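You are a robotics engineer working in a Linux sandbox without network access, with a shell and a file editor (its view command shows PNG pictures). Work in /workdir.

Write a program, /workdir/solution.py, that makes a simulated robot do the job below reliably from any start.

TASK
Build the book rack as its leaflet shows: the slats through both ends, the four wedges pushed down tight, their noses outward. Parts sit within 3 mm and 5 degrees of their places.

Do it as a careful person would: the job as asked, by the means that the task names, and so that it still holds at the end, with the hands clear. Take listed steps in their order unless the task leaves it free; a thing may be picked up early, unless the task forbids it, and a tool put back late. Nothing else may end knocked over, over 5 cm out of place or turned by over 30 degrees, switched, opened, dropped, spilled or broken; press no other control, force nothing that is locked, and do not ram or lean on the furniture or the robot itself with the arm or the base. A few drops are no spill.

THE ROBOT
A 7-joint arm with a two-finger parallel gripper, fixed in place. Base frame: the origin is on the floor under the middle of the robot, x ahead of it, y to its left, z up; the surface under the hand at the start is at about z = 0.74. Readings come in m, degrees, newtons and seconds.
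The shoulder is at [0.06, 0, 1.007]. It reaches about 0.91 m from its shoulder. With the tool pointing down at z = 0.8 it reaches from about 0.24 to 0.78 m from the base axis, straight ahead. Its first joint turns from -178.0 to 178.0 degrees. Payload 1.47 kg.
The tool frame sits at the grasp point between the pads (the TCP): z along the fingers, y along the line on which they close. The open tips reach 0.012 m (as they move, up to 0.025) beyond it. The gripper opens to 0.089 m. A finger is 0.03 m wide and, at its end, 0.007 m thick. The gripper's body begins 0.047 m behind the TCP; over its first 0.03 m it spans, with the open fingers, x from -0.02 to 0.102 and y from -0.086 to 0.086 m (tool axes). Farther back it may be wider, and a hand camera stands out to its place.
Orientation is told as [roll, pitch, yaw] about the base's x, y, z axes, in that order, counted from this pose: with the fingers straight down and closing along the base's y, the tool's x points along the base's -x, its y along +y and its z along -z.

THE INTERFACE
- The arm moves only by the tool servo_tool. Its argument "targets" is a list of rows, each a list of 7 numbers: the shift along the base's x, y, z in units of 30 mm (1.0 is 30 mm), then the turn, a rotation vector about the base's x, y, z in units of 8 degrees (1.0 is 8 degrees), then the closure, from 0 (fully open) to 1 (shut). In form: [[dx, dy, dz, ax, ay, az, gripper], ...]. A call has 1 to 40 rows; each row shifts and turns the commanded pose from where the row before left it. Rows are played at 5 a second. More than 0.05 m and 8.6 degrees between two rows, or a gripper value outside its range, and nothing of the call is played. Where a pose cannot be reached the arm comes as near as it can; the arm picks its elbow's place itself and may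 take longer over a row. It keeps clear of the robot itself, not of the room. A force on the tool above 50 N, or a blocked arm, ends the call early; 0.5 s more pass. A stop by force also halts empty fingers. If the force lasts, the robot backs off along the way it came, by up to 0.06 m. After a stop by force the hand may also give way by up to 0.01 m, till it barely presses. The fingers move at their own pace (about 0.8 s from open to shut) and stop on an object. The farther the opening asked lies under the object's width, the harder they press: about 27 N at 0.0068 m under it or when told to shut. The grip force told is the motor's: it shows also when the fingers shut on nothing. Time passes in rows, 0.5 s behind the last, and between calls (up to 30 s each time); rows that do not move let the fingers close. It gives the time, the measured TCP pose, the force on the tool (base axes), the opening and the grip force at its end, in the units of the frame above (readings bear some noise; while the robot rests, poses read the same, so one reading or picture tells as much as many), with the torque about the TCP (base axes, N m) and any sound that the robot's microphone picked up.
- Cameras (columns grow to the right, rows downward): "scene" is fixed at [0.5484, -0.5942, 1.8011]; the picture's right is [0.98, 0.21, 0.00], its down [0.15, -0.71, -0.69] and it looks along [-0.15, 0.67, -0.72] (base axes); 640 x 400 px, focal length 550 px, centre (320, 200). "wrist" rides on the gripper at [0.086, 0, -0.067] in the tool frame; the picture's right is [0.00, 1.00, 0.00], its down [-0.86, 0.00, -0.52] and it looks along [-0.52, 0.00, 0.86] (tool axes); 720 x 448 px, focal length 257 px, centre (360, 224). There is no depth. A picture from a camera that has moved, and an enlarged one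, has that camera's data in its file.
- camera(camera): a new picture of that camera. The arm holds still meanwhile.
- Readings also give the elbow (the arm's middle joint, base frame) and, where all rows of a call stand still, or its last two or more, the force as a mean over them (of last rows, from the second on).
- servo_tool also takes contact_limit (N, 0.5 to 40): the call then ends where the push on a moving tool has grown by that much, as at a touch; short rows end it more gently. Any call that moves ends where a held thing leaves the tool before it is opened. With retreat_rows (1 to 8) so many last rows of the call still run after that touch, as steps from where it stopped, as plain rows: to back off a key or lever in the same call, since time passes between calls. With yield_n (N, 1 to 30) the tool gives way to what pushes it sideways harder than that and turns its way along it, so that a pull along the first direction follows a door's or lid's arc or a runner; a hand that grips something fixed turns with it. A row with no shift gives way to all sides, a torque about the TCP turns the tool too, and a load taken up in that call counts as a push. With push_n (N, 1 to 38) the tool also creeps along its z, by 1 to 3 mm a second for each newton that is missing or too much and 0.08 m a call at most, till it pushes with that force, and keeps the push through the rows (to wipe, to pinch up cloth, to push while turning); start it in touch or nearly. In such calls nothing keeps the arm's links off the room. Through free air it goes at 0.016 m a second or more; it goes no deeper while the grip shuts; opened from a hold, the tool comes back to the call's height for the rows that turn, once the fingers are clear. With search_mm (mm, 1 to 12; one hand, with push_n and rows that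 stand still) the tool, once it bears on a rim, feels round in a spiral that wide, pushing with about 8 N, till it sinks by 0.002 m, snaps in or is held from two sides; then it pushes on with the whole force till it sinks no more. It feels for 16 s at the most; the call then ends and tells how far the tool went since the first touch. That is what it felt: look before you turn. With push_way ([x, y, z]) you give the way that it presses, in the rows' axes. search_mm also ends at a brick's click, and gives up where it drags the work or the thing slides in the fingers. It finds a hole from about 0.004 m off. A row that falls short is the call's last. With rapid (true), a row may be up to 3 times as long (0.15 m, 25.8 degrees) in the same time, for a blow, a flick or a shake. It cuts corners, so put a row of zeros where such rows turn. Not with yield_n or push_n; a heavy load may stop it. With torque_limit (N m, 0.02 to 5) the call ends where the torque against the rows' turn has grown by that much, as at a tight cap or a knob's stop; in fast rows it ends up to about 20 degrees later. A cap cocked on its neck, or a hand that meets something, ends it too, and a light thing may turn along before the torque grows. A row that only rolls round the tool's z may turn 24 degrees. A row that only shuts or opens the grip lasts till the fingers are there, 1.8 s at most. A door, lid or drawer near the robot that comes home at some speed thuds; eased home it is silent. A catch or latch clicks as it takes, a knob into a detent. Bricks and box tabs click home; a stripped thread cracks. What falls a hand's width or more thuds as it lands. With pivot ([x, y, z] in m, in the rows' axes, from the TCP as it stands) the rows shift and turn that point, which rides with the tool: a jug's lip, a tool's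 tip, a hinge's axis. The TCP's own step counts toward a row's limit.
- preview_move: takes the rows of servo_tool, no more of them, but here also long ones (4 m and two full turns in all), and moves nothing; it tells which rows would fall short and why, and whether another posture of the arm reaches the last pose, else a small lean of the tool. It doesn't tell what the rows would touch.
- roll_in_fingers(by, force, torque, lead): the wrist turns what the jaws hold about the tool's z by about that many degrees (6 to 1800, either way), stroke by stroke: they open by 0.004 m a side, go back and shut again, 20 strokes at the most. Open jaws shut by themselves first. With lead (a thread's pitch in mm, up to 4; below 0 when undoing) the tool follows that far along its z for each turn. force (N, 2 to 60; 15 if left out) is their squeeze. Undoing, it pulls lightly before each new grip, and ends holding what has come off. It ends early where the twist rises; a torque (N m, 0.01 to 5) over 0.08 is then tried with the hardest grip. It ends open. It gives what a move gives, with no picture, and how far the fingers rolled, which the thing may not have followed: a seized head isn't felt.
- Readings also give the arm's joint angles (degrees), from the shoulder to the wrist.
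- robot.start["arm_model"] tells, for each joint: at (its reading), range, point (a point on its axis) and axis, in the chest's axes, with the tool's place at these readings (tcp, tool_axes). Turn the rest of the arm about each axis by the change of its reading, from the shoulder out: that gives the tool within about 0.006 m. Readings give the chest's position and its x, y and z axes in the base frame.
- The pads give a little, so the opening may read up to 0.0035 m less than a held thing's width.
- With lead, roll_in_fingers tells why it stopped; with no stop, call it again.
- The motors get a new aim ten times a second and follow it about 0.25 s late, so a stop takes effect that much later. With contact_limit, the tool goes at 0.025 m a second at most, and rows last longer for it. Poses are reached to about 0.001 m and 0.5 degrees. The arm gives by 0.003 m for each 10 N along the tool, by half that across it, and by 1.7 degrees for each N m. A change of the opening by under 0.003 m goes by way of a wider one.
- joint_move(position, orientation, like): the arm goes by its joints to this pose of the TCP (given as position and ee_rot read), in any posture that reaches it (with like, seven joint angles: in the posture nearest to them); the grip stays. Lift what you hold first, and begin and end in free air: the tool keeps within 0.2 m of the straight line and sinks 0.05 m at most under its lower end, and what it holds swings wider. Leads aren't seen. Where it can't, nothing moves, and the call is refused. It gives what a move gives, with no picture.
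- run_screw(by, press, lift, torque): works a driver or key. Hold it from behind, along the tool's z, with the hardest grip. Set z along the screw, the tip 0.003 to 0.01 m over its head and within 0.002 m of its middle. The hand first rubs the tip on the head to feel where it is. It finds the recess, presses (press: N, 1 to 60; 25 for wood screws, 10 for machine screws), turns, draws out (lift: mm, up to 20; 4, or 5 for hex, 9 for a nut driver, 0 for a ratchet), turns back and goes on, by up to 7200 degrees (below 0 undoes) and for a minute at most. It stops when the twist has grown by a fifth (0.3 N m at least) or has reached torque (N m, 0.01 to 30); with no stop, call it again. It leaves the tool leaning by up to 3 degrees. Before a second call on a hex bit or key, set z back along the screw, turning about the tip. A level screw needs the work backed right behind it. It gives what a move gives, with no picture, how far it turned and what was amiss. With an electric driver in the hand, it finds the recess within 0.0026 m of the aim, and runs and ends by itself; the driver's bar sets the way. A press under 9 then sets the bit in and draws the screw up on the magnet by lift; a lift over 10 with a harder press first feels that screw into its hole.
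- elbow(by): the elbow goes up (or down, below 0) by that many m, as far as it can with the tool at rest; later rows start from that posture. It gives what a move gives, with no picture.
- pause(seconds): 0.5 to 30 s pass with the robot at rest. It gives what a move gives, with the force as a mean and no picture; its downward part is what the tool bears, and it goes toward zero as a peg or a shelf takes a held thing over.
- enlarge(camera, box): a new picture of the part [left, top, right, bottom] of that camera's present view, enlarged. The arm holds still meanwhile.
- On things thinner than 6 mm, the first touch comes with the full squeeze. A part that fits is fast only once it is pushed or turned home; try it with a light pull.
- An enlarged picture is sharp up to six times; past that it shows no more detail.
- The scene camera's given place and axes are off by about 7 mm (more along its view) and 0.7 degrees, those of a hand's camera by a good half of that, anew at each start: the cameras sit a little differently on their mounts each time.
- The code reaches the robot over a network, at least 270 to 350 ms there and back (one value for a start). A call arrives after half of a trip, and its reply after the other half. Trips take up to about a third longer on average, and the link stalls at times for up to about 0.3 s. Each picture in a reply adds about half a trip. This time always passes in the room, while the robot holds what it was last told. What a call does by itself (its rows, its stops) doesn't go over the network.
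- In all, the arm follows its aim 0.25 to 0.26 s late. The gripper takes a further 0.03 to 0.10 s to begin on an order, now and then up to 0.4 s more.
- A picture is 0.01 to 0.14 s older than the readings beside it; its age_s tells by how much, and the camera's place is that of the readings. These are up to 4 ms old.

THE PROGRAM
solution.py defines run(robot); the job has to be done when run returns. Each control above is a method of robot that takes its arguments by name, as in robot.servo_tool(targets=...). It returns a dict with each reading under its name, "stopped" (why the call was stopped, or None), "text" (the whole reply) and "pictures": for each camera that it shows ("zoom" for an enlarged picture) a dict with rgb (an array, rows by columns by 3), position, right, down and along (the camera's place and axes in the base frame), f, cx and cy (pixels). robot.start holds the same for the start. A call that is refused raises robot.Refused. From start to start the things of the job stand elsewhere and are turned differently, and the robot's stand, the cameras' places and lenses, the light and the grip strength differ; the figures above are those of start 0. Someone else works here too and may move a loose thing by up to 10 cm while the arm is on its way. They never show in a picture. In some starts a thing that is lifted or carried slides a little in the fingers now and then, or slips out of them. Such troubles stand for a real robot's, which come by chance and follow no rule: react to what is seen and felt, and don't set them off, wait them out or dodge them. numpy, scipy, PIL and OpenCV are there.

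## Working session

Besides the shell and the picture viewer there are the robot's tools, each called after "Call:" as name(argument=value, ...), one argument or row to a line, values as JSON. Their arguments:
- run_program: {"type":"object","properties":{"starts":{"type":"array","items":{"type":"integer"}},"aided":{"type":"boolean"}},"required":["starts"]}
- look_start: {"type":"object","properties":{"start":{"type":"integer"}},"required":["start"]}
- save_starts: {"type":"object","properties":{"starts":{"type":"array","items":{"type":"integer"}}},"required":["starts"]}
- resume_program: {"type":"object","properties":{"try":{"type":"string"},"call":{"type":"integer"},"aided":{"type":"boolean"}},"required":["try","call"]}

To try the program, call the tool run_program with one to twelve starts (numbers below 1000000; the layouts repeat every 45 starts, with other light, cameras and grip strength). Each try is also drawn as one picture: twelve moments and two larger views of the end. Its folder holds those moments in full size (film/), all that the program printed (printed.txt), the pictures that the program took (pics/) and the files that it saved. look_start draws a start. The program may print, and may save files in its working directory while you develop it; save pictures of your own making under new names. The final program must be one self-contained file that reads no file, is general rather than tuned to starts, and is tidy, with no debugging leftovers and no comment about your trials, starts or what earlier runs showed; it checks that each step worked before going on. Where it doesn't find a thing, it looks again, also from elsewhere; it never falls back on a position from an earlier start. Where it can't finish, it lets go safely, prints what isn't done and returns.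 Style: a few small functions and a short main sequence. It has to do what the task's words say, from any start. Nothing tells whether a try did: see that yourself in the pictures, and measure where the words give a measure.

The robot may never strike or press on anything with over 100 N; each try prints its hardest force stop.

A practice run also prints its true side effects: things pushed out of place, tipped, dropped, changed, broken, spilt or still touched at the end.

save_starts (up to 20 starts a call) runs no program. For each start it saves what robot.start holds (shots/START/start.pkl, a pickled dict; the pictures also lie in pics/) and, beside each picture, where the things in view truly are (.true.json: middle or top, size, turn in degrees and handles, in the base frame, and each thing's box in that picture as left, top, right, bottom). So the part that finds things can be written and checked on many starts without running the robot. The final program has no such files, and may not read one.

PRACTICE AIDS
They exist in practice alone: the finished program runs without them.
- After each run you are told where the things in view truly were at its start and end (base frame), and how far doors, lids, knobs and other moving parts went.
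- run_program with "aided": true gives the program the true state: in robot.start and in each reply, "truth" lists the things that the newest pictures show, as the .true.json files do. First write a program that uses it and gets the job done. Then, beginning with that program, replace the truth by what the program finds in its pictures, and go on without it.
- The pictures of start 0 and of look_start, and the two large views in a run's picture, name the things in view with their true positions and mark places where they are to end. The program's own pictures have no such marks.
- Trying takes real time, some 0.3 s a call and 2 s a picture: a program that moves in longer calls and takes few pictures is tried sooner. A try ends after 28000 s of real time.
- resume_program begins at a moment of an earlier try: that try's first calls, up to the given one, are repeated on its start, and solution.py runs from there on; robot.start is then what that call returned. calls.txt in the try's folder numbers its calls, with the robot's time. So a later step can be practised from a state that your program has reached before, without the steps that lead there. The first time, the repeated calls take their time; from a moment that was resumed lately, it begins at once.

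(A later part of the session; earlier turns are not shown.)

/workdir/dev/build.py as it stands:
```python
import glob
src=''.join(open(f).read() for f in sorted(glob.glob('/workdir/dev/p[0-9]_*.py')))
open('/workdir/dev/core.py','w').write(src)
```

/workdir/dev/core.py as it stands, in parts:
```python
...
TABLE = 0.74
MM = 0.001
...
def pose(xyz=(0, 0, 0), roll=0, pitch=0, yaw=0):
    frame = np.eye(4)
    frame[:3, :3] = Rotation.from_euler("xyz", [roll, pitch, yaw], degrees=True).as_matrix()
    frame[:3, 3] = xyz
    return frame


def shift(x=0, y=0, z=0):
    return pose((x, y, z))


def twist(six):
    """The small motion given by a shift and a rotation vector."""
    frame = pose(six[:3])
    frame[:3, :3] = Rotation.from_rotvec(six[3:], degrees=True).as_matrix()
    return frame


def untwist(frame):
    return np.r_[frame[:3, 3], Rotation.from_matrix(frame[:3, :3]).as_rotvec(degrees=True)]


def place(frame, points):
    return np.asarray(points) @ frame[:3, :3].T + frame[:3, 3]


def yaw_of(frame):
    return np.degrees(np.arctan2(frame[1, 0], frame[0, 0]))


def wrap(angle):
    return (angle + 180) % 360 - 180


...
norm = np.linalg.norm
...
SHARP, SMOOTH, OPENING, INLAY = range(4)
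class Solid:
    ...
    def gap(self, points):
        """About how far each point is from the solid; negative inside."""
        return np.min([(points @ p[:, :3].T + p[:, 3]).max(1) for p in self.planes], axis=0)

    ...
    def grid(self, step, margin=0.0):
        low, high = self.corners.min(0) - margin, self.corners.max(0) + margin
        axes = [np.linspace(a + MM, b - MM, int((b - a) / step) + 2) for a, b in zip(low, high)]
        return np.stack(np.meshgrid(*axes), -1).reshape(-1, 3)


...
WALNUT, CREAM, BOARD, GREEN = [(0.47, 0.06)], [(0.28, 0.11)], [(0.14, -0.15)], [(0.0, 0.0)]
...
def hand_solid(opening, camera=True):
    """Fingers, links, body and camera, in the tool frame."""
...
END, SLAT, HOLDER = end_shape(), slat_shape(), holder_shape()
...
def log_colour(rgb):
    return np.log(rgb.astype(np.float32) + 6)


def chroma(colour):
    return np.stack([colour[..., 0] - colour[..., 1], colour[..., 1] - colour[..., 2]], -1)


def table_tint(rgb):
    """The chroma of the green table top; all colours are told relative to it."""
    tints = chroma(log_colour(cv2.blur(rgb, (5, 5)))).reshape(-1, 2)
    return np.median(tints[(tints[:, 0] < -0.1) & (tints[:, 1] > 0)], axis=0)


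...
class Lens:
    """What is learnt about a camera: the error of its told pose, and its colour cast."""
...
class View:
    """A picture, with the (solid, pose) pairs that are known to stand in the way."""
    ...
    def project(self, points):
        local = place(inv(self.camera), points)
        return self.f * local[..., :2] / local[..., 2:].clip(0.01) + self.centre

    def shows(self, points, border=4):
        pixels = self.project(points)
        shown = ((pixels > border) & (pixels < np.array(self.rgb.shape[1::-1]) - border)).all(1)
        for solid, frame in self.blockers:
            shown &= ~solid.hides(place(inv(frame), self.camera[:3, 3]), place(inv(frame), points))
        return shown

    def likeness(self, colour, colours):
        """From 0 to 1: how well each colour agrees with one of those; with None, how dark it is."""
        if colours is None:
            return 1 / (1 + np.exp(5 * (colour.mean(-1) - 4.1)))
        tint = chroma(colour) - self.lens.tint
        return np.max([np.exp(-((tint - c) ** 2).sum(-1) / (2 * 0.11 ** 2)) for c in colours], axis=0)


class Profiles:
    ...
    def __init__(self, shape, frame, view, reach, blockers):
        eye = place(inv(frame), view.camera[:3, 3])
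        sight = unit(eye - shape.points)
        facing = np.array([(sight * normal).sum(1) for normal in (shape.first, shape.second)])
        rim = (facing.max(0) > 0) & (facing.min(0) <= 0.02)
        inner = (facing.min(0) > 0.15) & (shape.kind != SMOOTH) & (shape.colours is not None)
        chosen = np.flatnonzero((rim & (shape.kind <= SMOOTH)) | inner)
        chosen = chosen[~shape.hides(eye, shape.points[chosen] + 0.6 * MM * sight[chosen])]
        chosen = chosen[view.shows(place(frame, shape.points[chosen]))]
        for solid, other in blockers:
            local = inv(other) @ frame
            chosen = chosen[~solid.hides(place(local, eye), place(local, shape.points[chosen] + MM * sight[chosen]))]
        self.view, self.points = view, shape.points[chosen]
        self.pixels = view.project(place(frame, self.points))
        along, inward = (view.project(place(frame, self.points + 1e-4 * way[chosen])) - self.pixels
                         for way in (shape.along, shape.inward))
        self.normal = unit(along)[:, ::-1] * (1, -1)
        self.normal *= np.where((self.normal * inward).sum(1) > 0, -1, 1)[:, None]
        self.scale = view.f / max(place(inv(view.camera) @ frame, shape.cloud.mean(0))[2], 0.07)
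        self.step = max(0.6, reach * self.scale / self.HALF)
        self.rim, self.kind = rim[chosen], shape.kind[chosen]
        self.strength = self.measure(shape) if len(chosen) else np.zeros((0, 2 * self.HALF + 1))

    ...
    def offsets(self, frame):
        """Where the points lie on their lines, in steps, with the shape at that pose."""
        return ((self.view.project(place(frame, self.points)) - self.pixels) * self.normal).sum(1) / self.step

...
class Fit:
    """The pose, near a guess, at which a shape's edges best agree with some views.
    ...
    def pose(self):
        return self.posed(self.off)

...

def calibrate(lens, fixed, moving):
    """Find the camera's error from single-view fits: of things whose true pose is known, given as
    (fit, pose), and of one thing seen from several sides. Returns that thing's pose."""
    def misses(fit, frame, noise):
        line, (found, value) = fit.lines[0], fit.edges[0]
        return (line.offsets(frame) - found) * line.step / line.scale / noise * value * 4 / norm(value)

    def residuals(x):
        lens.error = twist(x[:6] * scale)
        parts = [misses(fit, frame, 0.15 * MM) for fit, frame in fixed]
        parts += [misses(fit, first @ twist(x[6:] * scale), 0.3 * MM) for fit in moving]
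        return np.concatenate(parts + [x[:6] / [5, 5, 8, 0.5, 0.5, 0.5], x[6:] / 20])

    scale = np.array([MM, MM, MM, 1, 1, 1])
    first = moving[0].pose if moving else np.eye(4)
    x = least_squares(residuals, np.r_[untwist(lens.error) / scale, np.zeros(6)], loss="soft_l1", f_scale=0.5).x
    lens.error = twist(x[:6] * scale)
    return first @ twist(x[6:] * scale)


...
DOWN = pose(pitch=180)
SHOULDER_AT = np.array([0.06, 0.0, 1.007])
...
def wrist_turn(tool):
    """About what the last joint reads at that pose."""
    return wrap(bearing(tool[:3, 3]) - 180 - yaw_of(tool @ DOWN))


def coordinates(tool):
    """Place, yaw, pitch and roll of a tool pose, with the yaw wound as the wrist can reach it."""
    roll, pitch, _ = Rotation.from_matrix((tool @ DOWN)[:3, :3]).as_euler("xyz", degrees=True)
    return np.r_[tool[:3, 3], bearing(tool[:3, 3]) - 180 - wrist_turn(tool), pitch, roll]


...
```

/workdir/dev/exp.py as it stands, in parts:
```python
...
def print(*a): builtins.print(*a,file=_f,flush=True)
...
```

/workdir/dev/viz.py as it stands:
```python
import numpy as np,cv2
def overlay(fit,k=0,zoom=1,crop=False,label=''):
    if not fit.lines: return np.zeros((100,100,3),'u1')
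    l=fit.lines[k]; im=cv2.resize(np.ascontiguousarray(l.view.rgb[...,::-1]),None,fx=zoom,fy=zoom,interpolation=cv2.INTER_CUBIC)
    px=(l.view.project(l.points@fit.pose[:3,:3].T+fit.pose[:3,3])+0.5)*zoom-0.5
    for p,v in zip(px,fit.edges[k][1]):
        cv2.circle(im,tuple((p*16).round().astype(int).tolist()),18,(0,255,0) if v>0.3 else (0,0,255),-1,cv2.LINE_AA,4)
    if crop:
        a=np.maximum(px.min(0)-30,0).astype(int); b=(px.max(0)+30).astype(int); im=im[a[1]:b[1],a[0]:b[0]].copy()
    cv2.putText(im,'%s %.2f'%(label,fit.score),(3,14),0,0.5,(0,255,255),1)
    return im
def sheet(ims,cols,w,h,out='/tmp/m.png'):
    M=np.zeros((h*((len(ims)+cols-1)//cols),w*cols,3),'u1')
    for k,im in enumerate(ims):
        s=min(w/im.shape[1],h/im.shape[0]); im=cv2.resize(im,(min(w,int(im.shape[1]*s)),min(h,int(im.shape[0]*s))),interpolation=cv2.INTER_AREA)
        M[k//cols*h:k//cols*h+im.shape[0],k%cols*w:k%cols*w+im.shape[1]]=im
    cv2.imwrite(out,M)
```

```bash
cd /workdir; head -8 runs/030_start13/calls.txt | cut -c1-300; python3 - <<'E'
import pickle,numpy as np,sys
sys.path.insert(0,'dev')
from core import *
for k in range(20):
    s=pickle.load(open(f'shots/{k}/start.pkl','rb'))
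    t=pose(s['position'],*s['ee_rot'])@DOWN
    print(k,s['position'],s['ee_rot'],s['joint angles'],round(wrist_turn(t)))
L=pickle.load(open('runs/030_start13/log.pkl','rb'))
for p in L[:10]: print(coordinates(p['tool']).round(2))
E
```

```text
1 1.4 s servo_tool
2 6.8 s servo_tool
3 7.1 s camera
4 8.5 s servo_tool
5 8.8 s camera
6 10.3 s servo_tool
7 10.6 s camera
8 12.0 s servo_tool
0 [0.2025, 0.3502, 1.0347] [0.0, -0.1, 0.0] [63.7, -19.6, 3.6, 125.4, 1.2, 74.2, -113.2] -112
1 [0.2047, 0.377, 1.0262] [0.0, 0.0, 0.0] [68.8, -14.4, 0.2, 122.2, 0.0, 72.2, -111.1] -111
2 [0.3815, 0.2617, 1.064] [0.0, 0.0, 0.0] [42.7, -12.6, -3.1, 114.3, -0.7, 78.3, -140.3] -141
3 [0.145, 0.352, 1.0318] [0.0, 0.0, 0.0] [76.1, -22.7, 0.3, 128.5, 0.1, 74.2, -103.7] -104
4 [0.4037, 0.3495, 1.0352] [0.0, 0.0, 0.0] [45.2, 2.1, 0.2, 103.2, 0.0, 74.7, -134.5] -135
5 [0.4341, 0.311, 1.0493] [0.0, 0.0, 0.0] [38.0, 1.3, 1.8, 101.8, 0.0, 76.8, -140.2] -140
6 [0.4598, 0.1583, 1.0484] [0.0, 0.0, 0.0] [97.3, -25.9, -62.6, 112.8, -23.2, 80.6, -138.7] -158
7 [0.4427, -0.1102, 1.133] [0.0, 0.0, 0.0] [-42.7, -15.5, 21.9, 104.3, 5.7, 90.1, 158.5] 164
8 [0.2586, 0.2822, 1.063] [0.0, 0.0, 0.0] [54.5, -26.0, 0.3, 126.1, 0.1, 79.9, -125.2] -125
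9 [0.4132, 0.3384, 1.0461] [0.0, 0.0, 0.0] [42.1, 1.9, 1.7, 101.8, -0.1, 76.4, -136.2] -136
10 [0.1334, 0.5111, 1.0619] [0.0, 0.0, 0.0] [81.7, 7.3, 0.1, 92.5, 0.0, 80.1, -98.2] -98
11 [0.0645, 0.4775, 1.0808] [0.0, 0.0, 0.0] [89.1, -0.2, 0.3, 98.5, 0.0, 81.7, -90.5] -91
12 [0.4841, 0.2202, 1.028] [0.0, 0.0, 0.0] [23.0, -0.2, 4.5, 107.1, 0.0, 73.1, -152.5] -153
13 [0.4107, -0.0533, 1.0489] [0.0, 0.0, 0.0] [70.2, -52.5, -51.7, 123.8, -38.7, 94.1, -150.6] 171
14 [0.1305, 0.3974, 1.0443] [0.0, 0.0, 0.0] [79.2, -14.7, 0.6, 119.5, 0.2, 75.2, -100.2] -100
15 [0.3373, 0.1499, 1.1182] [0.0, 0.0, 0.0] [64.0, -34.4, -23.8, 119.7, -13.2, 92.3, -136.5] -152
16 [0.3372, 0.317, 1.134] [0.0, 0.0, 0.0] [48.8, -9.7, 0.0, 99.9, 0.0, 89.8, -131.2] -131
17 [0.1962, 0.4957, 1.1211] [0.0, 0.0, 0.0] [74.3, 8.6, 0.4, 81.1, -0.1, 90.2, -105.3] -105
18 [0.3038, 0.3644, 1.0254] [0.0, 0.0, 0.0] [55.6, -7.7, 0.6, 115.7, 0.1, 72.0, -123.8] -124
19 [0.1191, 0.4135, 1.0798] [0.0, 0.0, 0.0] [81.5, -11.9, 0.3, 111.0, 0.1, 80.8, -98.2] -98
[ 2.4000e-01  2.6000e-01  1.0900e+00 -2.3882e+02  1.1870e+01 -2.3000e-01]
[   0.24    0.26    1.09 -238.37   11.89   -0.24]
[   0.24    0.26    1.09 -238.36   11.89   -0.25]
[ 2.4000e-01  2.5000e-01  1.0900e+00 -2.3786e+02  1.1930e+01 -2.3000e-01]
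[ 2.4000e-01  2.5000e-01  1.0900e+00 -2.3786e+02  1.1920e+01 -2.1000e-01]
[   0.27    0.24    1.07 -239.25    6.44   -0.34]
[ 2.7000e-01  2.4000e-01  1.0600e+00 -2.3977e+02  7.2200e+00 -1.8000e-01]
[ 2.7000e-01  2.4000e-01  1.0600e+00 -2.3926e+02  7.2100e+00 -1.7000e-01]
[ 2.7000e-01  2.4000e-01  1.0600e+00 -2.3821e+02  7.2600e+00 -1.9000e-01]
[ 2.6000e-01  2.4000e-01  1.0600e+00 -2.3663e+02  7.2200e+00 -1.7000e-01]
```

```bash
cd /workdir
python3 - <<'E'
s=open('dev/p2_vision.py').read()
s=s.replace('''    def likeness(self, colour, colours):
        """From 0 to 1: how well each colour agrees with one of those; with None, how dark it is."""
        if colours is None:
            return 1 / (1 + np.exp(5 * (colour.mean(-1) - 4.1)))
''','''    def mask(self, things):
        """An image that is 1 where one of those (solid, pose) pairs shows."""
        image = np.zeros(self.rgb.shape[:2], np.uint8)
        for solid, frame in things:
            for hull in solid.hulls:
                cv2.fillConvexPoly(image, cv2.convexHull(np.int32(self.project(place(frame, hull.points)).round())), 1)
        return np.float32(cv2.dilate(image, np.ones((5, 5))))

    def sample(self, image, points):
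        """What an image of this view holds at an array of points; 0 outside it."""
        return cv2.remap(image, np.float32(self.project(points)), None, cv2.INTER_LINEAR)

    def likeness(self, colour, colours):
        """From 0 to 1: how well each colour agrees with one of those."""
''')
s=s.replace(" & (shape.kind != SMOOTH) & (shape.colours is not None)"," & (shape.kind != SMOOTH)")
i=s.index('def calibrate(')
s=s[:i]+'''def calibrate(lens, fits):
    """Find the camera's error from single-view fits of one thing that was seen from several sides."""
    def residuals(x):
        lens.error = twist(x[:6] * scale)
        parts = [x[:6] / [5, 5, 8, 0.5, 0.5, 0.5], x[6:] / 20]
        for fit in fits:
            line, (found, value) = fit.lines[0], fit.edges[0]
            misses = (line.offsets(first @ twist(x[6:] * scale)) - found) * line.step / line.scale
            parts.append(misses / (0.3 * MM) * value * 4 / norm(value))
        return np.concatenate(parts)

    scale, first = np.array([MM, MM, MM, 1, 1, 1]), fits[0].pose
    x = least_squares(residuals, np.r_[untwist(lens.error) / scale, np.zeros(6)], loss="soft_l1", f_scale=0.5).x
    lens.error = twist(x[:6] * scale)
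    return first @ twist(x[6:] * scale)
'''
open('dev/p2_vision.py','w').write(s)
E
cat > dev/p4_survey.py <<'E'


# ---------------------------------------------------------------- the survey

CELL = 0.004
PLAN = np.stack(np.meshgrid(*[np.arange(-0.3, 0.95, CELL)] * 2, [0.0], indexing="ij"), -1)[:, :, 0]
RADIUS = norm((PLAN - SHOULDER_AT)[..., :2], axis=-1)


def cells(points):
    index = np.rint((points[..., :2] - PLAN[0, 0, :2]) / CELL).astype(int).clip(0, len(PLAN) - 1)
    return index[..., 0], index[..., 1]


def some(points, count):
    return np.random.default_rng(0).permutation(points)[:count]


class Survey:
    """Views of the table from several places, and the things found in them so far."""

    def __init__(self, views):
        self.views, self.things = views, []
        self.colours = [log_colour(cv2.GaussianBlur(view.rgb, (3, 3), 0)) for view in views]

    def plans(self, colours, heights):
        """By view, height and cell: how like those colours it looks, and whether it is seen at all."""
        plans = []
        for view, colour in zip(self.views, self.colours):
            image = np.dstack([view.likeness(colour, colours), 1 - view.mask(view.blockers + self.things)])
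            plans.append([view.sample(np.float32(image), PLAN + (0, 0, z)) for z in heights])
        return np.moveaxis(plans, -1, 0)

    def guesses(self, shape, colours, rests):
        """Poses, the best first, in which a shape has its colours inside it and not around it."""
        shell = shape.grid(0.004, 0.012)
        shell = shell[np.abs(shape.gap(shell) - 0.008) < 0.004]
        probes = [place(rest, np.r_[some(shape.cloud, 70), some(shell, 70)]) for rest in rests]
        weights = np.repeat([1 / 70, -0.7 / 70], 70)
        heights = np.arange(TABLE + 0.004, np.max(probes, axis=(0, 1))[2], 0.008)
        like, seen = self.plans(colours, heights)
        volume = np.exp((np.log(like + 0.05) * seen).sum(0) / (seen.sum(0) + 1e-3)) * (seen.sum(0) > 1.5)
        rows = []
        for rest, points in zip(rests, probes):
            layers = np.abs(points[:, 2:] - heights).argmin(1)
            spots = PLAN[(volume[int(np.median(layers[:70]))] > 0.3) & (RADIUS < 0.85)]
            for yaw in range(0, 180, 6):
                turned = place(pose(yaw=yaw), points)
                scores = volume[(layers, *cells(spots[:, None] + turned))] @ weights
                rows += [(scores[k], spots[k], yaw, rest) for k in np.argsort(-scores)[:200]]
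        rows.sort(key=lambda row: -row[0])
        while rows:
            score, spot, yaw, rest = rows[0]
            self.last = score
            yield pose(spot, yaw=yaw) @ rest
            rows = [row for row in rows if norm(row[1] - spot) > 0.02 or abs(wrap(2 * (row[2] - yaw))) > 40]
E
python3 dev/build.py
cat > /tmp/det.py <<'E'
import sys,pickle,glob,time
sys.path.insert(0,'/workdir/dev')
from core import *
import viz,itertools
np.set_printoptions(precision=1,suppress=True,linewidth=200)
SC=np.array([1e3,1e3,1e3,1,1,1])
DIRS={0:'029',**{k:'030' for k in (1,2,3,4,5,6,7,8,10,12,16)}}
def load(s):
    log=pickle.load(open(f'/workdir/runs/{DIRS[s]}_start{s}/log.pkl','rb'))
    lens=Lens(table_tint(log[4]['rgb']))
    V=lambda tag:[View(p,lens,p['tool'],[(hand_solid(p['width'],False),p['tool'])]) for p in log if p['tag']==tag]
    T=[t for p in log if p['truth'] for t in p['truth']]
    return lens,V('survey'),V('cal'),T
def err(T,name,frame,mid):
    c=place(frame,mid); t=min([t for t in T if t['name']==name],key=lambda t:norm(t['centre']-c))
    return np.r_[(c-t['centre'])*1e3,wrap(2*(yaw_of(frame)-t['yaw']))/2]
if __name__=='__main__':
  for s in DIRS:
    lens,sv,cal,T=load(s); S=Survey(sv); t0=time.time()
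    for k in range(2):
        g=next(S.guesses(END,WALNUT+CREAM,[shift(z=TABLE+.004)])); t1=time.time()
        f=Fit(END,g,sv,[4,4,4,3,3,4],blockers=S.things); S.things.append((END,f.pose))
        print(s,'end %.2f'%S.last,err(T,'rack end',g,(0,0,.062)),'%.2f'%f.score,err(T,'rack end',f.pose,(0,0,.062)),'%.1f %.1f'%(t1-t0,time.time()-t1)); t0=time.time()
E
python3 /tmp/det.py
```

```text
0 end 0.59 [-1. -3. -1.  1.] 0.55 [-2.9 -3.8 -6.1  0.1] 2.5 0.5
0 end 0.49 [ 275. -191.   -1.  -41.] 0.09 [ 274.8 -187.6   -1.4  -38.8] 2.2 0.4
1 end 0.59 [-4. -1.  4. -3.] 0.56 [-1.1 -1.9 -1.2 -0.2] 3.4 0.6
1 end 0.51 [ 3. -4.  4. -4.] 0.55 [-1.3 -2.2 -2.  -0.3] 3.1 0.6
2 end 0.65 [-2. -2.  4. -3.] 0.63 [-1.8 -2.   5.8  0.1] 2.9 0.5
2 end 0.54 [-1.  0.  4. -3.] 0.70 [-1.4 -2.4  5.7  0.5] 2.7 0.6
3 end 0.53 [4. 6. 4. 1.] 0.54 [4.6 5.3 7.4 0.3] 2.0 0.5
3 end 0.48 [ 13.  -5.  -1. -14.] 0.63 [ 4.5  3.9  6.9 -0.7] 1.7 0.6
4 end 0.60 [  2. -11.   4.  -2.] 0.54 [ 1.4 -9.4 11.  -0.5] 3.6 0.4
4 end 0.59 [ 2. -8.  4.  1.] 0.54 [  0.9 -10.   11.3  -0.2] 3.5 0.6
5 end 0.53 [-14.   2.   4.  -1.] 0.54 [ -6.    2.3 -14.2   0.6] 1.7 0.4
5 end 0.53 [-8. -2.  4.  4.] 0.40 [-5.1  1.  -5.6  1. ] 1.3 0.5
6 end 0.51 [ 0. -2.  4. -4.] 0.46 [-0.2 -3.1 11.4 -0.5] 1.6 0.3
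6 end 0.51 [-4. -2.  4. -3.] 0.51 [-1.5 -2.5 10.2  0.1] 1.5 0.4
7 end 0.63 [ 1. -1.  4. -2.] 0.67 [-0.3  0.4 -3.7 -0.1] 2.4 0.4
7 end 0.55 [ 2. -1. -1. -6.] 0.68 [-1.5  0.8 -0.8 -0.2] 2.2 0.4
8 end 0.54 [ 2. -3.  4. -2.] 0.40 [ 1.3 -2.4  1.4 -0.3] 2.1 0.4
8 end 0.53 [ 2. -3. -5.  1.] 0.42 [ 3.7 -0.7  3.3  0.3] 1.9 0.4
10 end 0.62 [-2.  0.  4.  2.] 0.45 [-1.7 -2.7  2.4  0.8] 6.3 0.3
10 end 0.51 [ 3. -6. -1.  3.] 0.52 [-3.7 -3.4  3.1 -0.7] 5.9 0.4
12 end 0.57 [ 0. -1.  4. -2.] 0.44 [ 0.3  0.7 -4.2 -0. ] 2.7 0.3
12 end 0.54 [ 2.  1. -5. -3.] 0.55 [ 2.2 -0.5 -7.9 -0.8] 2.6 0.4
16 end 0.60 [ 3.  1.  4. -1.] 0.50 [ 1.8  3.7 -2.2 -0.4] 2.0 0.4
16 end 0.56 [0. 2. 4. 0.] 0.50 [ 1.1  2.7 -2.9  0.3] 1.7 0.4
```

```bash
cd /workdir; cat > /tmp/cal.py <<'E'
exec(open('/tmp/det.py').read().split("if __name__")[0])
out={}
for s in DIRS:
    lens,sv,cal,T=load(s); S=Survey(sv); t0=time.time()
    t=min([t for t in T if t['name']=='rack end'],key=lambda t:norm(np.array(t['centre'][:2])-.3535))
    g=pose((*t['centre'][:2],t['centre'][2]-.058),yaw=t['yaw'])
    end=Fit(END,g,sv,[4,4,4,3,3,4]).pose
    for spread in ([5,5,5,2,2,2],[1,1,1,.5,.5,.5],[.5,.5,.5,.3,.3,.3]):
        fits=[Fit(END,end,[v],spread) for v in cal]
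        end=calibrate(lens,[f for f in fits if f.score>.4])
        print(s,np.array([f.score for f in fits])*100,np.array2string(untwist(lens.error)*SC,precision=2),err(T,'rack end',end,(0,0,.062)),'%.1f'%(end[2,3]*1e3),Rotation.from_matrix(end[:3,:3]).as_euler('xyz',degrees=True)[:2]) if spread[0]!=1 else 0
    print('   joint %.2f survey %.2f'%(Fit(END,end,cal,[.5,.5,.5,.3,.3,.3]).score,Fit(END,end,sv,[.5,.5,.5,.3,.3,.3]).score),'%.1fs'%(time.time()-t0))
    out[s]=lens.error
pickle.dump(out,open('/workdir/dev/lens.pkl','wb'))
C=pickle.load(open('/workdir/dev/tabcal.pkl','rb'))
for s in (1,12): print(s,np.array2string(np.r_[C[s][:3]*1e3,np.degrees(C[s][3:6])],precision=2))
E
python3 /tmp/cal.py
```

```text
0 [77.5 63.  72.  65.1 77. ] [  2.68  -0.15 -10.2    0.21  -0.6   -0.07] [-0.4 -0.2  0.2  0.3] 740.2 [ 0.2 -0. ]
0 [77.4 63.1 71.5 64.9 76.9] [  2.7   -0.15 -10.2    0.21  -0.6   -0.06] [-0.4 -0.2  0.2  0.3] 740.2 [ 0.2 -0. ]
   joint 0.72 survey 0.71 2.4s
1 [67.7 54.7 60.7 54.6 68.7] [ 2.53 -1.68 -2.    0.02 -0.38  0.05] [ 0.  -0.1  0.8 -0.3] 740.8 [0.1 0.1]
1 [67.6 54.9 60.2 54.5 68.3] [ 2.54 -1.69 -2.01  0.01 -0.38  0.05] [ 0.  -0.1  0.8 -0.3] 740.8 [0.1 0.1]
   joint 0.63 survey 0.55 2.6s
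2 [67.1 69.6 78.5 71.6 74.5] [-0.31 -3.03  4.9   0.07 -0.17  0.  ] [-0.7  0.7  0.5  0. ] 740.5 [0.1 0.1]
2 [66.8 69.7 78.5 71.4 74.4] [-0.31 -3.01  4.9   0.07 -0.17 -0.01] [-0.7  0.7  0.5  0. ] 740.5 [0.1 0.1]
   joint 0.73 survey 0.65 2.1s
3 [23.  60.6 78.  66.9 70.3] [ 0.14  6.93  7.23  0.06  0.07 -0.1 ] [-0.5 -0.6  1.   0.1] 741.0 [ 0. -0.]
3 [73.8 60.3 77.9 66.9 70.9] [ 0.16  6.96  7.02  0.06  0.07 -0.08] [-0.5 -0.5  1.3  0.1] 741.3 [ 0. -0.]
   joint 0.71 survey 0.66 2.3s
4 [71.3 67.2 77.5 16.2 30.8] [-8.24 -5.32  9.59  0.24  0.24 -0.09] [ 0.4  0.5 -0.  -0.1] 740.0 [0.1 0.1]
4 [71.3 67.4 77.5 58.4 73. ] [-7.61 -5.02  8.73  0.2   0.1   0.16] [ 0.3  0.5  1.1 -0.3] 741.1 [-0.   0.2]
   joint 0.70 survey 0.65 3.0s
5 [24.1 65.7 70.7 57.7 75.2] [  6.02   0.5  -14.     0.32   0.16   0.12] [-0.1  0.   1.8  0.6] 741.8 [-0.  -0.1]
5 [77.  65.5 70.6 57.4 75.2] [  5.74   0.22 -13.89   0.27   0.22   0.09] [ 0.  -0.   1.5  0.7] 741.5 [-0.  -0.1]
   joint 0.69 survey 0.59 2.8s
6 [73.1 64.8 64.7 57.9 71.2] [-1.48 -1.31  7.83  0.17  0.06  0.07] [-0.1 -0.   1.5  0.4] 741.5 [-0.1 -0. ]
6 [73.2 64.9 64.7 58.  71.2] [-1.48 -1.31  7.83  0.17  0.06  0.07] [-0.1 -0.   1.5  0.4] 741.5 [-0.1 -0. ]
   joint 0.67 survey 0.56 3.0s
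7 [74.3 61.4 79.7 69.8 71.6] [ 2.45  2.83 -3.25  0.34 -0.33 -0.11] [-0.3  0.4  1.   0. ] 741.0 [-0. -0.]
7 [74.1 62.1 79.6 70.1 71.4] [ 2.46  2.86 -3.24  0.35 -0.33 -0.11] [-0.3  0.4  0.9  0. ] 740.9 [-0. -0.]
   joint 0.72 survey 0.69 2.6s
8 [66.4 54.1 54.2 48.5 65.2] [-1.42  0.96 -0.06  0.12 -0.18  0.36] [ 0.4  0.7  1.6 -0.2] 741.6 [0. 0.]
8 [66.4 54.2 53.7 48.8 65.3] [-1.43  0.96 -0.05  0.12 -0.17  0.32] [ 0.4  0.7  1.6 -0.1] 741.6 [0. 0.]
   joint 0.60 survey 0.54 2.4s
10 [64.1 63.  75.4 58.8 71.7] [ 0.92 -2.55  0.4   0.08 -0.18 -0.29] [-0.5  0.3  0.6 -0.6] 740.6 [-0.   0.1]
10 [64.2 63.5 75.5 59.1 71.7] [ 0.89 -2.61  0.36  0.07 -0.17 -0.29] [-0.5  0.3  0.7 -0.5] 740.7 [-0.   0.1]
   joint 0.68 survey 0.57 2.2s
12 [76.6 65.1 75.4 64.1 76.3] [ 1.53  3.15 -8.92 -0.1  -0.25 -0.53] [-0.3  0.3  0.9  0.2] 740.9 [-0. -0.]
12 [76.6 65.1 75.4 64.  76.4] [ 1.52  3.15 -8.93 -0.1  -0.25 -0.54] [-0.3  0.3  0.9  0.2] 740.9 [-0. -0.]
   joint 0.72 survey 0.68 2.5s
16 [73.7 61.9 78.8 69.8 74.1] [ 1.05  0.07 -3.04 -0.14  0.23 -0.64] [-0.4 -0.   0.5  0.1] 740.5 [0.  0.1]
16 [73.8 61.6 78.8 70.  74.1] [ 1.04  0.08 -3.01 -0.14  0.23 -0.63] [-0.4 -0.   0.5  0.1] 740.5 [0.  0.1]
   joint 0.72 survey 0.65 2.9s
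1 [ 2.68 -1.14 -1.98  0.09 -0.44  0.15]
12 [ 2.51  3.34 -8.55 -0.09 -0.45 -0.47]
```

```bash
cd /workdir; cat > /tmp/det2.py <<'E'
exec(open('/tmp/det.py').read().split("if __name__")[0])
L=pickle.load(open('/workdir/dev/lens.pkl','rb'))
ims=[]
for s in DIRS:
    lens,sv,cal,T=load(s); lens.error=L[s]; S=Survey(sv)
    W=[t for t in T if t['name']=='wedge']; W={tuple(t['centre']):t for t in W}; c=np.mean(list(W),0); h=pose((*c[:2],.7797),yaw=list(W.values())[0]['yaw'])@shift(-.005)
    def col(frame,pts):
        return np.median([np.median(chroma(v.sample(c,place(frame,pts)[None])[0]),0)-lens.tint for v,c in zip(sv,S.colours) if v.shows(place(frame,pts)).all()],0)
    f=Fit(HOLDER,h,sv,[2,2,1,.3,.3,1])
    top=np.array([(x,y,0) for x in (-.014,-.012) for y in (-.1,-.055,0,.055,.1)])
    sl=[t for t in T if t['name']=='slat'][0]; 
    print(s,len(W),'%.2f'%f.score,untwist(inv(h)@f.pose)*SC,'oak',col(f.pose,top)*100,'wedge',col(f.pose,np.array([(x,y,.035) for x in (-.002,.003) for y in HOLDER_HOLES]))*100,'board',col(f.pose,top+(-.07,0,-.03))*100,
      'slat',col(pose(sl['centre'],yaw=sl['yaw']),np.array([(x,0,.006) for x in np.linspace(-.06,.06,7)]))*100)
    g=np.max(np.prod(S.plans(GREEN,[TABLE]),0),0)[0]; b=np.max(np.prod(S.plans(BOARD,[TABLE+.009]),0),0)[0]
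    ims.append(np.uint8(np.dstack([b,g,0*g])*255)[::-1,::-1])
viz.sheet(ims,4,420,420)
E
rm -f /tmp/m.png; python3 /tmp/det2.py
```

```text
0 4 0.57 [ 0.2 -1.2 -1.  -0.1 -0.4 -0. ] oak [45.1 37. ] wedge [26.   8.1] board [ 16.2 -13.5] slat [56.  28.5]
1 4 0.43 [ 0.8 -0.6 -0.1 -0.1  0.  -0.3] oak [44.8 36.3] wedge [29.2 10.2] board [ 14.6 -15.1] slat [59.7 25.9]
2 4 0.59 [ 0.5 -0.4 -1.5 -0.  -0.1 -0.3] oak [45.5 37. ] wedge [29.4 10.6] board [ 14.9 -15.4] slat [59.5 22. ]
3 4 0.55 [ 0.8 -0.9 -0.1 -0.1 -0.4 -0.2] oak [43.5 35.6] wedge [26.2  9.2] board [ 15.4 -13.6] slat [48.2 26.5]
4 4 0.52 [ 1.7  0.4  1.   0.  -0.4 -0.2] oak [44.5 34.4] wedge [29.4 10.3] board [ 14.4 -15. ] slat [62.6 29.9]
5 4 0.50 [ 1.4  1.5  1.7 -0.  -0.2  0.2] oak [42.7 38. ] wedge [27.6 10.4] board [ 14.7 -15. ] slat [58.2 25.5]
6 4 0.43 [ 0.1  1.2  0.7 -0.  -0.2  0.1] oak [39.6 32.2] wedge [23.2  7.2] board [ 12.8 -15.1] slat [62.8 35. ]
7 4 0.60 [ 0.1 -0.3 -1.6  0.  -0.4  0. ] oak [44.6 36.9] wedge [29.1 10.7] board [ 15.5 -14.9] slat [60.7 26.3]
8 4 0.41 [ 1.6  0.7  0.2  0.  -0.2 -0.3] oak [46.  36.6] wedge [30.7 11.1] board [ 15.8 -14.4] slat [63.5 28.8]
10 4 0.48 [ 1.2 -0.1 -0.5 -0.  -0.3  0.2] oak [43.2 35.2] wedge [28.1 10.4] board [ 14.1 -14.7] slat [60.1 24. ]
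12 4 0.54 [ 1.5  0.7  0.5  0.1 -0.3 -0.3] oak [44.7 34.5] wedge [29.8 10.6] board [31.5 -1.8] slat [60.3 22.9]
16 4 0.55 [ 1.5  0.2  0.6  0.1 -0.4 -0. ] oak [45.1 36.9] wedge [29.6 10.4] board [ 14.8 -15.3] slat [65.6 33.6]
```

View /tmp/m.png

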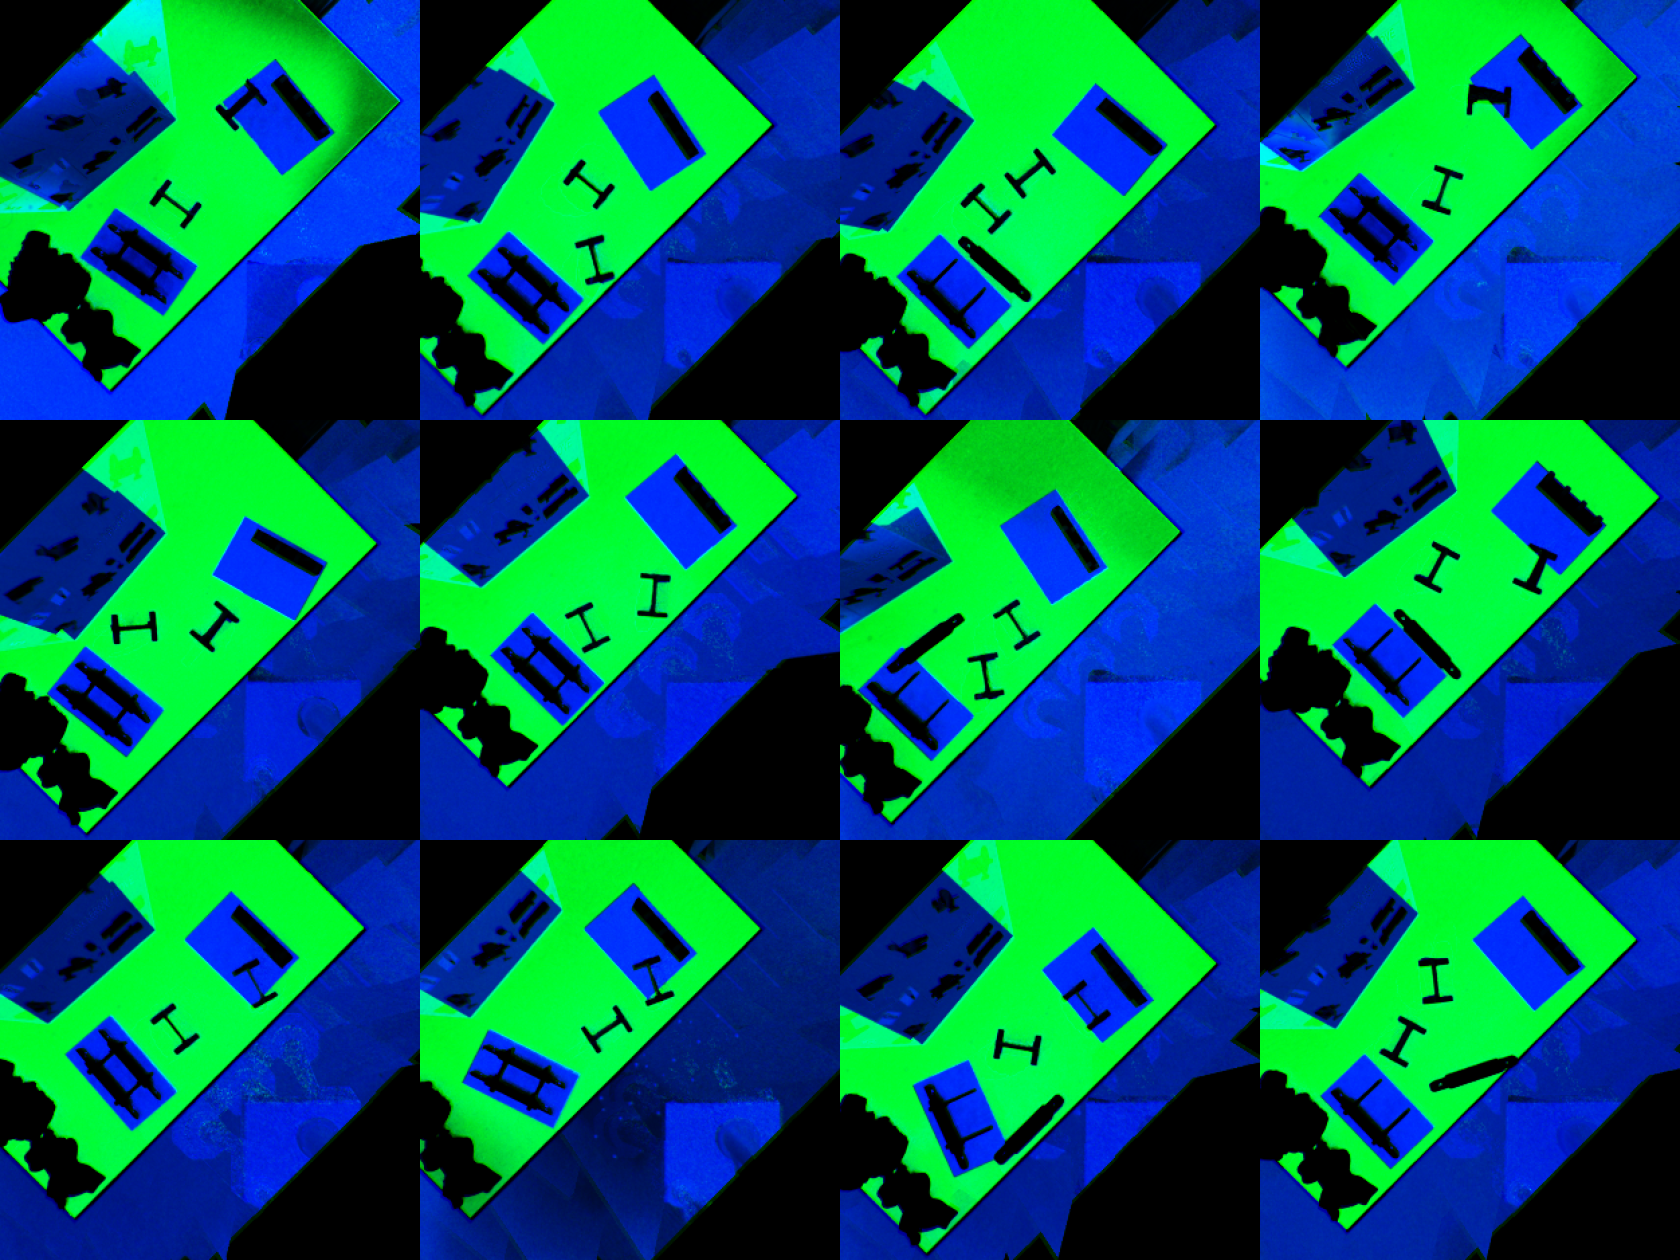

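```bash
cd /workdir; cat > /tmp/det3.py <<'E'
exec(open('/tmp/det.py').read().split("if __name__")[0])
L=pickle.load(open('/workdir/dev/lens.pkl','rb'))
for s in DIRS:
    lens,sv,cal,T=load(s); lens.error=L[s]; S=Survey(sv)
    def col(pts):
        r=[]
        for v,c in zip(sv,S.colours):
            g=np.median(c.mean(-1)[v.likeness(c,GREEN)>.7]); m=v.shows(pts)
            if m.sum()>10:
                x=v.sample(c,pts[m][None])[0]; k=v.likeness(x,BOARD)>.4
                if k.sum()>5: r.append(np.c_[chroma(x)-lens.tint,x.mean(-1)-g][k])
        if not r: return None
        r=np.concatenate(r); return len(r),np.median(r[:,:2],0)*100,np.percentile(r[:,2],[5,50,95])*100
    o=[]
    for n in ('slat board','wedge board','book rack leaflet'):
        t=[t for t in T if t['name']==n]
        if t:
            t=t[0]; fr=pose((*t['centre'][:2],.749),yaw=t['yaw']); a,b=np.array(t['size'][:2])*.45
            o.append(col(place(fr,np.array([(x,y,0) for x in np.linspace(-a,a,20) for y in np.linspace(-b,b,20)]))))
    print(s,*o,t['size'])
E
python3 /tmp/det3.py | sed 's/array//g'
```

```text
0 (610, ([ 21.1, -12. ], dtype=float32), ([-33.6,  12.1,  58. ])) (1019, ([ 16.2, -13.4], dtype=float32), ([-17.4,  14.6,  22.1])) (479, ([22.6, -3.7], dtype=float32), ([60.3, 71.6, 86.6])) [0.42, 0.193, 0.265]
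1 (526, ([ 17.6, -14.2], dtype=float32), ([-40.7,   8.9,  34.3])) (1485, ([ 14.6, -14.9], dtype=float32), ([-1.1, 17.7, 24.3])) (566, ([21.6, -6.1], dtype=float32), ([53.8, 74.9, 83. ])) [0.42, 0.193, 0.265]
2 (981, ([ 16.5, -14.5], dtype=float32), ([-24.7,  35.5,  55.1])) (1406, ([ 14.9, -15.3], dtype=float32), ([13. , 28.2, 37.3])) (543, ([22.4, -5.6], dtype=float32), ([45. , 72.3, 77.8])) [0.42, 0.193, 0.265]Traceback (most recent call last):
  File "/tmp/det3.py", line 20, in <module>
    print(s,*o,t['size'])
               ~^^^^^^^^
TypeError: list indices must be integers or slices, not str
```

```bash
cd /workdir; cat > /tmp/det4.py <<'E'
exec(open('/tmp/det.py').read().split("if __name__")[0])
L=pickle.load(open('/workdir/dev/lens.pkl','rb'))
ims=[]
for s in (2,7,16):
    lens,sv,cal,T=load(s); lens.error=L[s]
    t=[t for t in T if t['name']=='slat board'][0]; fr=pose((*t['centre'][:2],.761),yaw=t['yaw'])
    g=np.stack(np.meshgrid(np.arange(-110,110,.5),np.arange(-160,160,.5),[0.]),-1)[:,:,0]*MM
    im=np.ascontiguousarray(sv[0].sample(sv[0].rgb,place(fr,g))[...,::-1])
    for k in range(-100,101,20): cv2.line(im,(220+2*k,315),(220+2*k,325),(0,0,0)); cv2.putText(im,str(k),(210+2*k,340),0,.3,(0,0,0))
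    for k in range(-140,141,20): cv2.line(im,(215,320+2*k),(225,320+2*k),(0,0,0)); cv2.putText(im,str(k),(228,323+2*k),0,.3,(0,0,0))
    ims.append(im)
viz.sheet(ims,3,440,640)
E
rm -f /tmp/m.png; python3 /tmp/det4.py; grep -h "left" runs/00[68]_start1/*.txt | head -3 | cut -c1-500
```

```text
go [0.36 0.29 0.9 ] [   0.    0. -236.] err mm [ 0.3  1.1 -0.3] deg [ 0.03  0.14 -0.3 ] F [0.0, -0.4, -0.1] w 0.0 22.9 q [49.3, -4.7, -5.2, 133.9, -0.4, 50.8, 100.7] stopped in row 5: the held thing left the tool; the commanded pose is now the measured one []
stopped in row 5: the held thing left the tool; the commanded pose is now the measured one
go [0.36 0.29 0.83] [ 5.00e+01 -1.00e-01 -1.46e+02] err mm [ 0.3  0.9 69.6] deg [ 54.11 -10.67 -84.11] F [0.5, -0.1, 0.6] w 0.0 22.3 q [49.2, -4.7, -5.1, 134.0, -0.3, 50.8, 100.7] stopped in row 1: the held thing left the tool; the commanded pose is now the measured one []
```

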